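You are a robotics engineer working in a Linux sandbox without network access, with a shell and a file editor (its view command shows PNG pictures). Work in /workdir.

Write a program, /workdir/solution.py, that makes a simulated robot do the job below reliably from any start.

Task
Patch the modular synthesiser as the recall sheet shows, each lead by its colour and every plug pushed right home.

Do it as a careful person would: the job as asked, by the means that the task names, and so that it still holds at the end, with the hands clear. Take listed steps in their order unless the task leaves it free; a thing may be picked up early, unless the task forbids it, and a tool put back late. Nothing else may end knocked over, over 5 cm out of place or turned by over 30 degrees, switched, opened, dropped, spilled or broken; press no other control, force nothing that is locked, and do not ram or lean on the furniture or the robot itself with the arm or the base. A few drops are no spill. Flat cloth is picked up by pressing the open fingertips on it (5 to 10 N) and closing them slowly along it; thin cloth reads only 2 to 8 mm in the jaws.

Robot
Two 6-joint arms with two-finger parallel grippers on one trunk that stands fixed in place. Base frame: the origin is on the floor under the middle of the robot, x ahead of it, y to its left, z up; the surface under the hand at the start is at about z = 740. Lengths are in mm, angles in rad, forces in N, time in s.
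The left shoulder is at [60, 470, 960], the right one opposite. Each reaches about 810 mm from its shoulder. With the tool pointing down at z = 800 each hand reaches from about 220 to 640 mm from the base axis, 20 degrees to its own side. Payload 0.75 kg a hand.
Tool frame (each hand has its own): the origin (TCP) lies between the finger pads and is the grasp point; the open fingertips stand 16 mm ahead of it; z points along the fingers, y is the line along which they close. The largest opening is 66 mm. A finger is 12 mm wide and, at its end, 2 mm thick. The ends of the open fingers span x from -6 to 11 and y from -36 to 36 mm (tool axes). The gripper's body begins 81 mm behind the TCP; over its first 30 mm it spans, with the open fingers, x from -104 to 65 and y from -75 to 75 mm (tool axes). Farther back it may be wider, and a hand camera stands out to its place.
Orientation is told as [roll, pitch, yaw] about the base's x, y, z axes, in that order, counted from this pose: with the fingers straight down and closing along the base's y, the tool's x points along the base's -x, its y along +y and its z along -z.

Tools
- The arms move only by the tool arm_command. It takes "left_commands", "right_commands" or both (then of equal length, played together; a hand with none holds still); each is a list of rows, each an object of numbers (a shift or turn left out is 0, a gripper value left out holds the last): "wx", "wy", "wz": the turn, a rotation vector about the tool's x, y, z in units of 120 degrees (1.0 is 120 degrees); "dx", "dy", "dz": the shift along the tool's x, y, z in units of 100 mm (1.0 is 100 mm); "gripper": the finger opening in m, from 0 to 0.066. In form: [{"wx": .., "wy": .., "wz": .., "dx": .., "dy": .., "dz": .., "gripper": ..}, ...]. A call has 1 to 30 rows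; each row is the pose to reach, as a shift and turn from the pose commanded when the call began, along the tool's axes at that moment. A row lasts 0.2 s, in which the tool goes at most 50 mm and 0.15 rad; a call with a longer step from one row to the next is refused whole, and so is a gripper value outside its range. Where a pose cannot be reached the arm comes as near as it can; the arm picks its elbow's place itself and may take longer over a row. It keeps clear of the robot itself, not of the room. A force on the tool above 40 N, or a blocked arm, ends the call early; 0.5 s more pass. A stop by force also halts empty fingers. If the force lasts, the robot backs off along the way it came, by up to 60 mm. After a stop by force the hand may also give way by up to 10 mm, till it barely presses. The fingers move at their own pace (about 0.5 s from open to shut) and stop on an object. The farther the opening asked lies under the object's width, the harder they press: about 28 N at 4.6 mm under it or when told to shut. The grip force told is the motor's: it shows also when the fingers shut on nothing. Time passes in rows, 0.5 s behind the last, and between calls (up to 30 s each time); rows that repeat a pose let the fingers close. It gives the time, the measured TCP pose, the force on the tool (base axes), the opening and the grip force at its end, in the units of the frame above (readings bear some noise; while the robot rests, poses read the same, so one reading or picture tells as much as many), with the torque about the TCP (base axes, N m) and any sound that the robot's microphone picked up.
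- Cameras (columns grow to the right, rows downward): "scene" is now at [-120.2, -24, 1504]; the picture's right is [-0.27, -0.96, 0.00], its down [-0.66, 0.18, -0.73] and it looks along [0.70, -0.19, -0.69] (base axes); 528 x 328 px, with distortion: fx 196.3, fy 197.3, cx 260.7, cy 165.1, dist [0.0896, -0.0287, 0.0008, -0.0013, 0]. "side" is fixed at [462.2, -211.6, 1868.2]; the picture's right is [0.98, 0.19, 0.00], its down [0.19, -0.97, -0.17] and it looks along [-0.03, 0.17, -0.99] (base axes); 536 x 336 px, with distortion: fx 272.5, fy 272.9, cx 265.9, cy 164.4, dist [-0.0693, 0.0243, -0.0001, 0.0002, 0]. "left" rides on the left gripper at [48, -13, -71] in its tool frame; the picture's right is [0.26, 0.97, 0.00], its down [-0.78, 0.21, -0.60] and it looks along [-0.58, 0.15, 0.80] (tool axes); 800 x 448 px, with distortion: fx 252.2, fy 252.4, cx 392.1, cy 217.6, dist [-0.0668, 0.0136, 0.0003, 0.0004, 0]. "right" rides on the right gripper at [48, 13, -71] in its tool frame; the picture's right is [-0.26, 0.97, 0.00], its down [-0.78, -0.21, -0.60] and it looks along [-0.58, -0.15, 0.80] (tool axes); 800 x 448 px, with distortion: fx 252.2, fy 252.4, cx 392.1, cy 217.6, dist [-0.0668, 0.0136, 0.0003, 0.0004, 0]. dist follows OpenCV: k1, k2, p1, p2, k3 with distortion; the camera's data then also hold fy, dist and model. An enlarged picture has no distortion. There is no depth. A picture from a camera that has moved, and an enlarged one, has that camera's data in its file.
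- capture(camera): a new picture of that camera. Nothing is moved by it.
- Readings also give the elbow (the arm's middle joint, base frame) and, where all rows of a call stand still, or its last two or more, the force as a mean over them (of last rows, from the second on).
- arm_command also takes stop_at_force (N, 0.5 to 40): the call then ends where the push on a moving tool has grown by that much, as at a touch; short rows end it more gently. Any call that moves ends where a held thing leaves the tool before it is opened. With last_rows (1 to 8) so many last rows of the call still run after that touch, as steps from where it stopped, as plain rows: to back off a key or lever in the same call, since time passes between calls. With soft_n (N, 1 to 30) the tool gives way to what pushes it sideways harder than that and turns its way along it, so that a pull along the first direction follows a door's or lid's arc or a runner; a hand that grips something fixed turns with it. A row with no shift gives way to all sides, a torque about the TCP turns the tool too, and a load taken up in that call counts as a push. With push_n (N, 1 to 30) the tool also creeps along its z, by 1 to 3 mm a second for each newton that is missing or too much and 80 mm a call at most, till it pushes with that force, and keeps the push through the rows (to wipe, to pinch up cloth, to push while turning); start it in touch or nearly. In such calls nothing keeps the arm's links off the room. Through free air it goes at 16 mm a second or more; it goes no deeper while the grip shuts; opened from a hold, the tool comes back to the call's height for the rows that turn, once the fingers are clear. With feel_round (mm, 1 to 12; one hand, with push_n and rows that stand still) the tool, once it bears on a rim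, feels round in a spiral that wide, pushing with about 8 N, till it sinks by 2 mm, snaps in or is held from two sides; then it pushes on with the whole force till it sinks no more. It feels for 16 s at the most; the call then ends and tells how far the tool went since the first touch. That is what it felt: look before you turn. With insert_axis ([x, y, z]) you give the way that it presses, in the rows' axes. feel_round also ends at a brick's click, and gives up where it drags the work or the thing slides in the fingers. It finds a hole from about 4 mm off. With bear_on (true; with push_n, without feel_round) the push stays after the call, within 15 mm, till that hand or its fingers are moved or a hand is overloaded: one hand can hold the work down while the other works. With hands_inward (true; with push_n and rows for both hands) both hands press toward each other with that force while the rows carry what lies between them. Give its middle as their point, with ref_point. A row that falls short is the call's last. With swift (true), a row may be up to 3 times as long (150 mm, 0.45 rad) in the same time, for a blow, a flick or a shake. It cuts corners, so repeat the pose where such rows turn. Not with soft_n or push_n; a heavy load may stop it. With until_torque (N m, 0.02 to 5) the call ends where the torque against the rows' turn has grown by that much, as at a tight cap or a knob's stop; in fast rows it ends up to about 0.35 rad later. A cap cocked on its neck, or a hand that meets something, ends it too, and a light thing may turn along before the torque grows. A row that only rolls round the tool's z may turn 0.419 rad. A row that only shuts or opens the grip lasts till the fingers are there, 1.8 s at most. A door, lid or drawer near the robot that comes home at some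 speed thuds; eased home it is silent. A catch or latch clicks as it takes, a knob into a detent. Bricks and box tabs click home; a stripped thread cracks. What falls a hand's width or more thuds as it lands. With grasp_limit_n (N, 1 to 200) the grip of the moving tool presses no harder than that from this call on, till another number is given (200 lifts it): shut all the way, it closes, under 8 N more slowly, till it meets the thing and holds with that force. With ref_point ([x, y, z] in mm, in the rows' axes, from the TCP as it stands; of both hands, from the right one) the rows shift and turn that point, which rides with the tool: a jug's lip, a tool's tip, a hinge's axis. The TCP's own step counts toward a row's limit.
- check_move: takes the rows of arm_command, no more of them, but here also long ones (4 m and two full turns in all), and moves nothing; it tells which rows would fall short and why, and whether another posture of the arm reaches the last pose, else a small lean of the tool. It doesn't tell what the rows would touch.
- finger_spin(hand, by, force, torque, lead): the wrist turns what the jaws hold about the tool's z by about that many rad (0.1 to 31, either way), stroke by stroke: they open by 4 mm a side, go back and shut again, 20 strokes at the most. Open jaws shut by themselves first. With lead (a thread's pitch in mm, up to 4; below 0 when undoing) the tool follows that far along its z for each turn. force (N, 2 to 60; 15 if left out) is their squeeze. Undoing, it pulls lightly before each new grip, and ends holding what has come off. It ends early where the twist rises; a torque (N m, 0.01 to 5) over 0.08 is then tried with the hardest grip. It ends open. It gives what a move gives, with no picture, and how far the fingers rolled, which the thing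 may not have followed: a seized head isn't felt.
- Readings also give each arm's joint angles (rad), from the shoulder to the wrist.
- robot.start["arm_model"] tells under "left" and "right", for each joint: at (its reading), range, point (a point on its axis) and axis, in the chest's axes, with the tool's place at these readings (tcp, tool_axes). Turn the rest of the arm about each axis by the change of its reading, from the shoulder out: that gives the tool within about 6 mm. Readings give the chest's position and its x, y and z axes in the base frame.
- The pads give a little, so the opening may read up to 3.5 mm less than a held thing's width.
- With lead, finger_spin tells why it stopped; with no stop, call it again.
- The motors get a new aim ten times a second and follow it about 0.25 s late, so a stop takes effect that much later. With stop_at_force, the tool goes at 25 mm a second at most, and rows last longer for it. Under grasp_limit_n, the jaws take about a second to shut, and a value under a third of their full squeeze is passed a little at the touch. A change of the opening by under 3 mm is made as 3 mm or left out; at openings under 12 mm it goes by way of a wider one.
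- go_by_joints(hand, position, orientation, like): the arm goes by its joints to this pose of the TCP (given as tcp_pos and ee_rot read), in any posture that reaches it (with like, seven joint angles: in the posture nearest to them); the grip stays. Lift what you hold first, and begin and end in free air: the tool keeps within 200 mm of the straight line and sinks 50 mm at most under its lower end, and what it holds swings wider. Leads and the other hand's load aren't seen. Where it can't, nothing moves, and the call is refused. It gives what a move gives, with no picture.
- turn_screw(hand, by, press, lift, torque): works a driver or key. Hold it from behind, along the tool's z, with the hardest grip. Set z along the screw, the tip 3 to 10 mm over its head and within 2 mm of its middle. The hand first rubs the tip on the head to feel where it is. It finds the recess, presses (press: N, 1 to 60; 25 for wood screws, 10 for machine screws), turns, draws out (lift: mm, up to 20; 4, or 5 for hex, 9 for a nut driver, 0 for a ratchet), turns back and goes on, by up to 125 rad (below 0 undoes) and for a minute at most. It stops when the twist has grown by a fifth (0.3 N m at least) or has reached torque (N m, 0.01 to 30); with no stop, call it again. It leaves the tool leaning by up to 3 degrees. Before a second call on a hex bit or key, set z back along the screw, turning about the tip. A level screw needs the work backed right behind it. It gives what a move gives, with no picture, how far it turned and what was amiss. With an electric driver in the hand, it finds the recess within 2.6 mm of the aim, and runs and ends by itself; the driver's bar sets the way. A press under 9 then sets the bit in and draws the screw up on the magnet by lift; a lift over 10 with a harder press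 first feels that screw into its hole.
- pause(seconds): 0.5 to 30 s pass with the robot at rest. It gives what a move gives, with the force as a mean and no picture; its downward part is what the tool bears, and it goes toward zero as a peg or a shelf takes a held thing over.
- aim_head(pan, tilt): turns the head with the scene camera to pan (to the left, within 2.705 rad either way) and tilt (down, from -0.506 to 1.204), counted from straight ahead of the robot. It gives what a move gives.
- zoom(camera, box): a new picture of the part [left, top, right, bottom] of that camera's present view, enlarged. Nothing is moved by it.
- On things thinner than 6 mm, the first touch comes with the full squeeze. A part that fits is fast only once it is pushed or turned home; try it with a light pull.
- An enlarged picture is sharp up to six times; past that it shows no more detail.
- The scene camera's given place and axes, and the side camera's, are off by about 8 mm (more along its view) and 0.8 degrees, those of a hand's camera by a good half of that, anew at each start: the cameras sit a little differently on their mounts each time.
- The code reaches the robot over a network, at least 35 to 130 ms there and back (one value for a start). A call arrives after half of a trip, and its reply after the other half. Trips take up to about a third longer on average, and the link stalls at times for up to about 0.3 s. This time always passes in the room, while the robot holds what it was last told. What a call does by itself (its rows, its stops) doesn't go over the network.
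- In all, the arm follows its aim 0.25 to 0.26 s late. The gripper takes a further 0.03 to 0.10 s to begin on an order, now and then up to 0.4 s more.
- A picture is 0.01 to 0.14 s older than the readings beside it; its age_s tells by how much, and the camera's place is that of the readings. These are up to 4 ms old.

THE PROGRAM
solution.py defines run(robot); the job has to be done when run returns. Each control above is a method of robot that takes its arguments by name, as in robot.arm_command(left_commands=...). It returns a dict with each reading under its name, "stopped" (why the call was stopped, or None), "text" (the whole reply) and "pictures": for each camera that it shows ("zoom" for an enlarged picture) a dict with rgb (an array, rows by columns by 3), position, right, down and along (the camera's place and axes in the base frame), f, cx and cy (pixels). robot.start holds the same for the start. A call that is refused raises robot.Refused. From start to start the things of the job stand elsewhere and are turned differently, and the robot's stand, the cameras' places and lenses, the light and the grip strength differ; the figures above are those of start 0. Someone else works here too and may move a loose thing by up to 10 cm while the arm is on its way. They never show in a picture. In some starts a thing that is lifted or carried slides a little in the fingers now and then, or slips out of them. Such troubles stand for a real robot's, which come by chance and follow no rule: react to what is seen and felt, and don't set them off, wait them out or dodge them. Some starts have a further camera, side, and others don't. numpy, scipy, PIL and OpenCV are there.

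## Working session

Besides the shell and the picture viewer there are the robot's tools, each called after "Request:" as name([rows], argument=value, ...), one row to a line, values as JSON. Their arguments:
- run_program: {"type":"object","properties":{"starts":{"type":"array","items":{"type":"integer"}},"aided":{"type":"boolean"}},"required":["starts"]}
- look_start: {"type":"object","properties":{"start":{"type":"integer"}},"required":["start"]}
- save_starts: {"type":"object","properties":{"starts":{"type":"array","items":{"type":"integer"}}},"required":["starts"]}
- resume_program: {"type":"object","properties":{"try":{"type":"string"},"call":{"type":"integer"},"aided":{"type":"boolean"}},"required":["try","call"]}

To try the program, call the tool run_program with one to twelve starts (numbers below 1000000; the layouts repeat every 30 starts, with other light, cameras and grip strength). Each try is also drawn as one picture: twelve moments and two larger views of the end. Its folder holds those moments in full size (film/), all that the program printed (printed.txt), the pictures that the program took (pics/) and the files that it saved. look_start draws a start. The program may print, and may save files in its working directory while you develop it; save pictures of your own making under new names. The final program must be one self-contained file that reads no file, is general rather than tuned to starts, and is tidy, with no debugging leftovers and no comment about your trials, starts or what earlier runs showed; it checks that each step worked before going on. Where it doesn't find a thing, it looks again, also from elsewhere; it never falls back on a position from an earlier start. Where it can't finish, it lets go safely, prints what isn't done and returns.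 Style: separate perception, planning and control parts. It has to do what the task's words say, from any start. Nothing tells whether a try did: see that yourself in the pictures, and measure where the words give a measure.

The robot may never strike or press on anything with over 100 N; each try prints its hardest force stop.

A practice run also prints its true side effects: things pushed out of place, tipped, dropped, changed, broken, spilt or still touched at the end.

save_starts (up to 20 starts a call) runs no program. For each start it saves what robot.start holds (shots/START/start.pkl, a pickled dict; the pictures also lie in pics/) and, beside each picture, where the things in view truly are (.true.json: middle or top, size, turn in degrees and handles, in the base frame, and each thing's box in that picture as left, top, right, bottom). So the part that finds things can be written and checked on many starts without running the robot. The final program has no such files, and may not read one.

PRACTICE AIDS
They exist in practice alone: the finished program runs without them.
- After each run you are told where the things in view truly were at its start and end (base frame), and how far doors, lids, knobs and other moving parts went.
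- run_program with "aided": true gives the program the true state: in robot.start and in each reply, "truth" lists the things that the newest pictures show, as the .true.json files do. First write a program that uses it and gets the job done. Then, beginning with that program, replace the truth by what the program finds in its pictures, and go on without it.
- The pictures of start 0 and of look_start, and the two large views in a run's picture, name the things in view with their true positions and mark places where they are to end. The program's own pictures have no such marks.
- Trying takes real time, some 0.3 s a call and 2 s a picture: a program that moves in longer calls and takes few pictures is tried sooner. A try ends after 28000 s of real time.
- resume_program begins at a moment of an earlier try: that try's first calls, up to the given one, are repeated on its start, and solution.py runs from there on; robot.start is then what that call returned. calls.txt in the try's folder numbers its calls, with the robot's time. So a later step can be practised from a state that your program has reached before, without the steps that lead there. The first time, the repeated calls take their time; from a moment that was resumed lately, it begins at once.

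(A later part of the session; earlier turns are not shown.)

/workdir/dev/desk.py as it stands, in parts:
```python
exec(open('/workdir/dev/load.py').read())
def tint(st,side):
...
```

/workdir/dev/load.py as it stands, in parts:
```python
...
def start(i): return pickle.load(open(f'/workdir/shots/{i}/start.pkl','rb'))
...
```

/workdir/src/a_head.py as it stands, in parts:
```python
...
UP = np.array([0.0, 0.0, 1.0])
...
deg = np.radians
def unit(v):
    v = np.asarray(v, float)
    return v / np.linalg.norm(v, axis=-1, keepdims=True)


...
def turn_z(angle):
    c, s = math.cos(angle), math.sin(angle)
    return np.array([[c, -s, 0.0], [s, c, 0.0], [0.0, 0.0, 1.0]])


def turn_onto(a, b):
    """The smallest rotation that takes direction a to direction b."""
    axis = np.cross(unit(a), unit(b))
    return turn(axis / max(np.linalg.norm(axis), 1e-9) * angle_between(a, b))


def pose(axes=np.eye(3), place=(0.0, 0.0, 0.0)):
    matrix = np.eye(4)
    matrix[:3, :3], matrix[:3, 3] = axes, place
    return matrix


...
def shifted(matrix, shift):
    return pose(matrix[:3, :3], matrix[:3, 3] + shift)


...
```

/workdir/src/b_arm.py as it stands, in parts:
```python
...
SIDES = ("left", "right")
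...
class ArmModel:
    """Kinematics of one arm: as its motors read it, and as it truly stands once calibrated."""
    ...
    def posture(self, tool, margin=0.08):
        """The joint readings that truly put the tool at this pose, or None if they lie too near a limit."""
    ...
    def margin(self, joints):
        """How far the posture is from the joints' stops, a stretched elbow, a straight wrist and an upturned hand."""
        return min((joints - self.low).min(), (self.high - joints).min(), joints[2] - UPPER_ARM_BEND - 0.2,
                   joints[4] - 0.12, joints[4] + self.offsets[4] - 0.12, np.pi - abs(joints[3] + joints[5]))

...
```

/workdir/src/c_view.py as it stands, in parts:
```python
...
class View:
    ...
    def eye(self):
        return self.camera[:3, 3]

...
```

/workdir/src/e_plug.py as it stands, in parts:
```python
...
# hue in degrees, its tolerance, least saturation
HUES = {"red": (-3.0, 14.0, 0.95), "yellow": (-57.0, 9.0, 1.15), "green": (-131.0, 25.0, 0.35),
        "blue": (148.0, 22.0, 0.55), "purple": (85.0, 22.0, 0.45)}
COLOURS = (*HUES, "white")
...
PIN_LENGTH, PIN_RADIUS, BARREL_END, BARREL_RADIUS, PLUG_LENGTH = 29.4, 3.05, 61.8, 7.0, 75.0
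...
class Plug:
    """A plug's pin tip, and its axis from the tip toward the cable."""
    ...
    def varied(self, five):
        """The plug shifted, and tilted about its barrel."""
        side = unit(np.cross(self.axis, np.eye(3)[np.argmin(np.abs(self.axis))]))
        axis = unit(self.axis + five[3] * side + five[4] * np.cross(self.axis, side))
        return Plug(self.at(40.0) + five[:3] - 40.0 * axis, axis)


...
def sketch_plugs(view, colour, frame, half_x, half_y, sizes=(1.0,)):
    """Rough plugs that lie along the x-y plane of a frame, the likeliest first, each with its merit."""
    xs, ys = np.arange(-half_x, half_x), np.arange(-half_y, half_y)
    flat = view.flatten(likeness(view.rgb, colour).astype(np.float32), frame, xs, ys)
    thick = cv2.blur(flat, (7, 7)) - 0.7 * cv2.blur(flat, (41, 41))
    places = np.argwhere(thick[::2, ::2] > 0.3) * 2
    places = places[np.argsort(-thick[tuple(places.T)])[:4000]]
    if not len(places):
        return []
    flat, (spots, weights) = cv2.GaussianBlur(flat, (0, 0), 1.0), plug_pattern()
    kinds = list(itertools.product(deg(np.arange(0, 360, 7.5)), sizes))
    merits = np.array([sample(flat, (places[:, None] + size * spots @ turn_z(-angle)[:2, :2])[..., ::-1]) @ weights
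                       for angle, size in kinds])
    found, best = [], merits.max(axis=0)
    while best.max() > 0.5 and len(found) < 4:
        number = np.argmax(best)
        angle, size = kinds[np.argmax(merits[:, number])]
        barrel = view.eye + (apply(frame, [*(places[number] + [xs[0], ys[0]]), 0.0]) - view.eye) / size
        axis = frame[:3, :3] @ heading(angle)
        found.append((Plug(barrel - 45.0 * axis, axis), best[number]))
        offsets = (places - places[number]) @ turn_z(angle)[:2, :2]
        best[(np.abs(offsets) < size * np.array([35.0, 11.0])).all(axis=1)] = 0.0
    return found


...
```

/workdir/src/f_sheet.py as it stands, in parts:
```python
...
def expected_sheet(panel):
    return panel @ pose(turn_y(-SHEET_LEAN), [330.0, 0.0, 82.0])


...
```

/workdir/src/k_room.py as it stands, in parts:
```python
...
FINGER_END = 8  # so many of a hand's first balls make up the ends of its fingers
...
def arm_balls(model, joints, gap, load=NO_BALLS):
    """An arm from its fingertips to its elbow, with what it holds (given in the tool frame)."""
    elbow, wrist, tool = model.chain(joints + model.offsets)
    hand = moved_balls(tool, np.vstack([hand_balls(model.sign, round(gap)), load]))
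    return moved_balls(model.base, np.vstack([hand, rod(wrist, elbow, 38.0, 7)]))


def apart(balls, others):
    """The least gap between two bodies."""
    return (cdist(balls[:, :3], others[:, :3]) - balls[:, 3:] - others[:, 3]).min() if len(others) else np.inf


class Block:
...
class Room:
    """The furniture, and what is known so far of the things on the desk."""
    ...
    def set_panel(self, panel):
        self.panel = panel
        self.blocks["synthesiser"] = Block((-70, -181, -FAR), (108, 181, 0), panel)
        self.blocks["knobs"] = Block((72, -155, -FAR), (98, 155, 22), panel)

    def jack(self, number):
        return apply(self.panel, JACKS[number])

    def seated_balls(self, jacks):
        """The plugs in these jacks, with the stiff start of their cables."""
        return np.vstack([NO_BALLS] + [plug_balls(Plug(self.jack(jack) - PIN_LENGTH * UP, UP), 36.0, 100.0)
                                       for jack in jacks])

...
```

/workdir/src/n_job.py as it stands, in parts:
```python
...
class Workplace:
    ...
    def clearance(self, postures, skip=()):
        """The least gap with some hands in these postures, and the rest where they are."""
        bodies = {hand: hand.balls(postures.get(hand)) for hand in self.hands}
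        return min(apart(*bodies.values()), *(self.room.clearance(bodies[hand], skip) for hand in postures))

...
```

```bash
cd /workdir; python3 - <<'E'
p='src/e_plug.py'; s=open(p).read()
s=s.replace('''HUES = {"red": (-3.0, 14.0, 0.95), "yellow": (-57.0, 9.0, 1.15), "green": (-131.0, 25.0, 0.35),
        "blue": (148.0, 22.0, 0.55), "purple": (85.0, 22.0, 0.45)}''','''HUES = {"red": (-3.0, 12.0, 0.7), "yellow": (-56.0, 9.0, 0.95), "green": (-127.0, 25.0, 0.35),
        "blue": (148.0, 22.0, 0.5), "purple": (85.0, 22.0, 0.33)}''')
s=s.replace("best.max() > 0.5 and","best.max() > 0.6 and")
s=s.replace('''        side = unit(np.cross(self.axis, np.eye(3)[np.argmin(np.abs(self.axis))]))
        axis = unit(self.axis + five[3] * side + five[4] * np.cross(self.axis, side))
''','''        axis = unit(basis(self.axis) @ [five[3], five[4], 1.0])
''')
open(p,'w').write(s)
p='src/a_head.py'; s=open(p).read()
s=s.replace('''def pose(axes''','''def basis(axis):
    """Some right-handed axes whose third one is this."""
    x, y, z = axis
    side = np.array([-y, x, 0.0] if abs(z) < 0.9 else [0.0, -z, y])
    a, b, c = side = side / math.hypot(*side)
    return np.array([side, [y * c - z * b, z * a - x * c, x * b - y * a], axis]).T


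def pose(axes''')
open(p,'w').write(s)
E
cat >> src/l_plan.py <<'E'
# --------------------------------------------------------------------------------------------------
# Planning: grips, and the way into a jack
# --------------------------------------------------------------------------------------------------

def gripped(along, slant, depth=5.0):
    """A plug in the tool frame: held so far from its tip, and pointing so many degrees off the fingers."""
    axis = -np.array([math.sin(deg(slant)), 0.0, math.cos(deg(slant))])
    return Plug(depth * UP - along * axis, axis)


PIN_SPOT, BARREL_SPOT = 14.0, 49.0
PUSH_GRIP = gripped(BARREL_SPOT, 51.0)  # slanted, so that the hand stays above the panel while the plug is upright
OVER_JACK = 95.0


def tools_round(held, plug, step=10):
    """The tool poses, all round a plug's axis, that bring a plug in the tool frame onto it."""
    outer, inner = basis(plug.axis), basis(held.axis).T
    for spin in range(0, 360, step):
        axes = outer @ turn_z(deg(spin)) @ inner
        yield pose(axes, plug.tip - axes @ held.tip)


def realigned(tool, held, plug):
    """The pose nearest to this one that brings a plug in the tool frame onto another."""
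    axes = turn_onto(tool[:3, :3] @ held.axis, plug.axis) @ tool[:3, :3]
    return pose(axes, plug.tip - axes @ held.tip)


def backed(tool, length):
    return shifted(tool, -length * tool[:3, 2])


def strain(model, joints):
    """How awkward a posture is: about 0 with room to all sides, 1 or more near a limit."""
    return (3.0 * max(0.45 - model.margin(joints), 0.0)) ** 2 + 0.06 * (joints[3] ** 2 + (joints[3] + joints[5]) ** 2)


def entries(model, room, jack, held=PUSH_GRIP):
    """The tool poses from which this arm can seat a plug in a jack, each with its strain and its body."""
    for tool in tools_round(held, Plug(room.jack(jack) - PIN_LENGTH * UP, UP), 4):
        postures = [model.posture(stop) for stop in (tool, shifted(tool, (PIN_LENGTH + OVER_JACK) * UP),
                                                     shifted(tool, 50.0 * UP), backed(tool, 50.0))]
        if all(joints is not None for joints in postures) and np.abs(np.diff(postures[:3], axis=0)).max() < 1.0:
            balls = arm_balls(model, postures[0], 24.0)
            if room.clearance(balls[FINGER_END:], ("plugs",)) > 2.0:
                yield tool, max(strain(model, joints) for joints in postures), balls


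def crowding(gap):
    return (np.maximum(14.0 - gap, 0.0) / 7.0) ** 2


E
cat > tmp/q.py <<'E'
exec(open('/workdir/dev/load.py').read())
s=start(0); M=[ArmModel(k,s) for k in SIDES]
patch={'yellow':(0,2),'white':(1,6),'blue':(3,13),'green':(4,10),'red':(7,9),'purple':(11,12)}
rng=np.random.default_rng(0)
for x,y,yaw in [(286,-54,4.5),(316,-55,4),(340,-90,2),(371,-99,6),(388,-6,-6),(392,12,5),(406,-60,-1),(445,-104,8),(458,-52,6),(490,80,-8),(490,-130,8),(320,80,0),(300,-130,0)]:
    room=Room(); room.set_panel(pose(turn_z(deg(yaw)),[x,y,800])); room.blocks['sheet']=Block((-165,-215,-120),(165,215,0),expected_sheet(room.panel))
    used=sorted(j for p in patch.values() for j in p); E={}; t0=time.time()
    for j in used:
        for k,m in enumerate(M):
            es=list(entries(m,room,j))
            E[j,k]=(np.array([e[1] for e in es]),np.array([[apart(e[2],room.seated_balls([o])) if o!=j else 99 for o in range(15)] for e in es]).reshape(-1,15),[np.degrees(np.arctan2(e[0][1,2],e[0][0,2])) for e in es])
    def cost(j,k,seated):
        st,g,az=E[j,k]
        if not len(st): return 99,0,0
        gap=g[:,list(seated)].min(1) if seated else np.full(len(st),99.); c=st+crowding(gap); i=np.argmin(c); return c[i],az[i],gap[i]
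    @functools.lru_cache(None)
    def lead(col,done):
        seated=tuple(j for c in done for j in patch[c]); best=None
        for a,b in (patch[col],patch[col][::-1]):
            for ka in (0,1):
                for kb in (0,1):
                    ca,cb=cost(a,ka,seated),cost(b,kb,seated+(a,)); near=0 if col in('yellow','blue','red') else 1
                    c=ca[0]+cb[0]+(0.5 if ka!=kb else 1.5 if ka==near else 0)
                    if best is None or c<best[0]: best=(c,'LR'[ka]+'%d:%d/%d'%(a,ca[1],min(ca[2],99))+' '+'LR'[kb]+'%d:%d/%d'%(b,cb[1],min(cb[2],99)))
        return best
    R=sorted((sum(lead(c,frozenset(o[:i]))[0] for i,c in enumerate(o)),o) for o in itertools.permutations(patch))
    o=R[0][1]; print((x,y),'%.1f'%R[0][0],' | '.join(c[0]+' '+lead(c,frozenset(o[:i]))[1] for i,c in enumerate(o)))
    f=lambda a,b:min(c for c,o in R if o.index(a)<o.index(b))
    print('      blue<yellow %.1f green<white %.1f red<yellow %.1f purple<white %.1f purple<green %.1f red<blue %.1f  median %.1f'%(f('blue','yellow'),f('green','white'),f('red','yellow'),f('purple','white'),f('purple','green'),f('red','blue'),R[360][0]),round(time.time()-t0,1))
E
python3 tmp/q.py
```

```text
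(286, -54) 6.9 p L12:-80/99 L11:-104/75 | g L10:-96/16 L4:-4/46 | y R0:32/30 R2:24/14 | w L1:-87/14 L6:-15/14 | r R7:-44/18 R9:96/7 | b L3:-84/2 R13:96/14
      blue<yellow 8.0 green<white 6.9 red<yellow 7.1 purple<white 6.9 purple<green 6.9 red<blue 6.9  median 11.8 0.6
(316, -55) 3.6 w L1:-124/99 L6:-28/52 | y R0:92/14 R2:12/19 | g L4:-8/18 L10:-40/34 | r R7:-15/22 R9:92/14 | b R3:40/17 R13:112/35 | p R11:-51/18 R12:108/17
      blue<yellow 4.7 green<white 3.7 red<yellow 3.7 purple<white 3.7 purple<green 3.7 red<blue 3.6  median 8.1 0.6
(340, -90) 2.8 y R0:20/99 R2:0/25 | w L1:8/26 L6:-36/14 | g L4:-15/15 L10:-48/31 | r R7:-15/23 R9:92/14 | b R3:-4/22 R13:108/36 | p L11:-48/18 R12:104/17
      blue<yellow 4.2 green<white 3.1 red<yellow 3.0 purple<white 3.4 purple<green 3.4 red<blue 2.8  median 7.1 0.6
(371, -99) 3.5 w L1:12/99 L6:-40/50 | y R0:92/13 R2:8/14 | g L4:-12/15 R10:108/45 | r R7:-19/21 R9:96/14 | b R3:-4/20 R13:104/38 | p L11:-51/18 R12:100/15
      blue<yellow 4.8 green<white 3.6 red<yellow 3.5 purple<white 3.9 purple<green 3.9 red<blue 3.5  median 7.9 0.6
(388, -6) 2.6 y R0:72/99 R2:80/39 | g L4:-4/27 L10:-32/68 | w L1:24/20 L6:-24/15 | r R7:-8/27 R9:84/14 | b R3:28/20 R13:-19/17 | p L11:-32/21 R12:96/17
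      blue<yellow 2.8 green<white 2.6 red<yellow 3.0 purple<white 3.3 purple<green 3.3 red<blue 2.6  median 6.6 0.6
(392, 12) 2.7 y L0:24/99 R2:80/36 | w L1:20/24 L6:-15/39 | g L4:4/25 L10:-28/41 | r R7:0/26 R9:96/14 | b R3:32/21 R13:112/36 | p L11:-28/20 R12:108/17
      blue<yellow 3.0 green<white 2.7 red<yellow 2.9 purple<white 3.5 purple<green 3.5 red<blue 2.7  median 6.5 0.6
(406, -60) 2.8 y R0:32/99 R2:20/31 | w L1:20/22 L6:-32/25 | g L4:-19/14 L10:-44/35 | r R7:-19/23 R9:88/14 | b R3:16/23 R13:104/36 | p L11:-40/19 R12:100/16
      blue<yellow 4.1 green<white 3.0 red<yellow 3.1 purple<white 3.8 purple<green 3.5 red<blue 2.8  median 7.4 0.6
(445, -104) 4.3 g L4:-72/99 R10:-32/47 | y R0:24/47 R2:12/23 | w L1:4/26 R6:-12/14 | r R7:-24/20 R9:96/14 | b R3:4/23 R13:96/39 | p R11:-28/19 R12:96/14
      blue<yellow 5.5 green<white 4.3 red<yellow 4.7 purple<white 5.4 purple<green 5.2 red<blue 4.3  median 9.6 0.5
(458, -52) 3.8 y R0:36/99 R2:24/30 | w L1:16/25 L6:-32/14 | g L4:-12/15 R10:-28/40 | r R7:-12/23 R9:92/13 | b R3:20/24 R13:100/39 | p L11:-44/18 R12:96/14
      blue<yellow 5.1 green<white 3.8 red<yellow 3.9 purple<white 4.5 purple<green 4.1 red<blue 3.8  median 8.1 0.5
(490, 80) 4.1 y L2:-84/99 L0:-84/36 | w L1:-96/14 L6:-12/65 | r R7:28/19 R9:72/37 | g L4:-8/13 L10:-15/21 | b L3:28/17 R13:-4/27 | p L11:-8/27 R12:80/14
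      blue<yellow 4.7 green<white 4.4 red<yellow 4.2 purple<white 5.4 purple<green 5.1 red<blue 4.1  median 8.9 0.5
(490, -130) 4.9 g L4:-55/99 R10:-36/41 | y R0:20/53 R2:12/23 | w L1:-84/14 R6:-12/14 | r R7:-28/19 R9:92/13 | p R11:100/14 R12:88/37 | b R3:0/21 R13:92/15
      blue<yellow 5.6 green<white 4.9 red<yellow 5.3 purple<white 6.0 purple<green 5.4 red<blue 4.9  median 10.1 0.5
(320, 80) 3.9 y L0:28/99 R2:48/31 | w L1:24/22 L6:12/83 | r R9:0/26 R7:28/21 | g L4:-4/16 L10:12/24 | p L12:0/13 R11:92/14 | b R3:36/17 R13:92/14
      blue<yellow 4.6 green<white 4.2 red<yellow 4.6 purple<white 4.7 purple<green 4.7 red<blue 3.9  median 8.8 0.6
(300, -130) 5.9 g L4:-32/99 R10:112/95 | y R0:4/65 R2:-12/18 | b R3:-36/19 R13:108/35 | w L1:-96/13 R6:-15/16 | r R7:-36/17 R9:0/6 | p R11:-68/18 R12:100/16
      blue<yellow 6.4 green<white 5.9 red<yellow 5.9 purple<white 6.4 purple<green 6.4 red<blue 5.9  median 9.9 0.6
```

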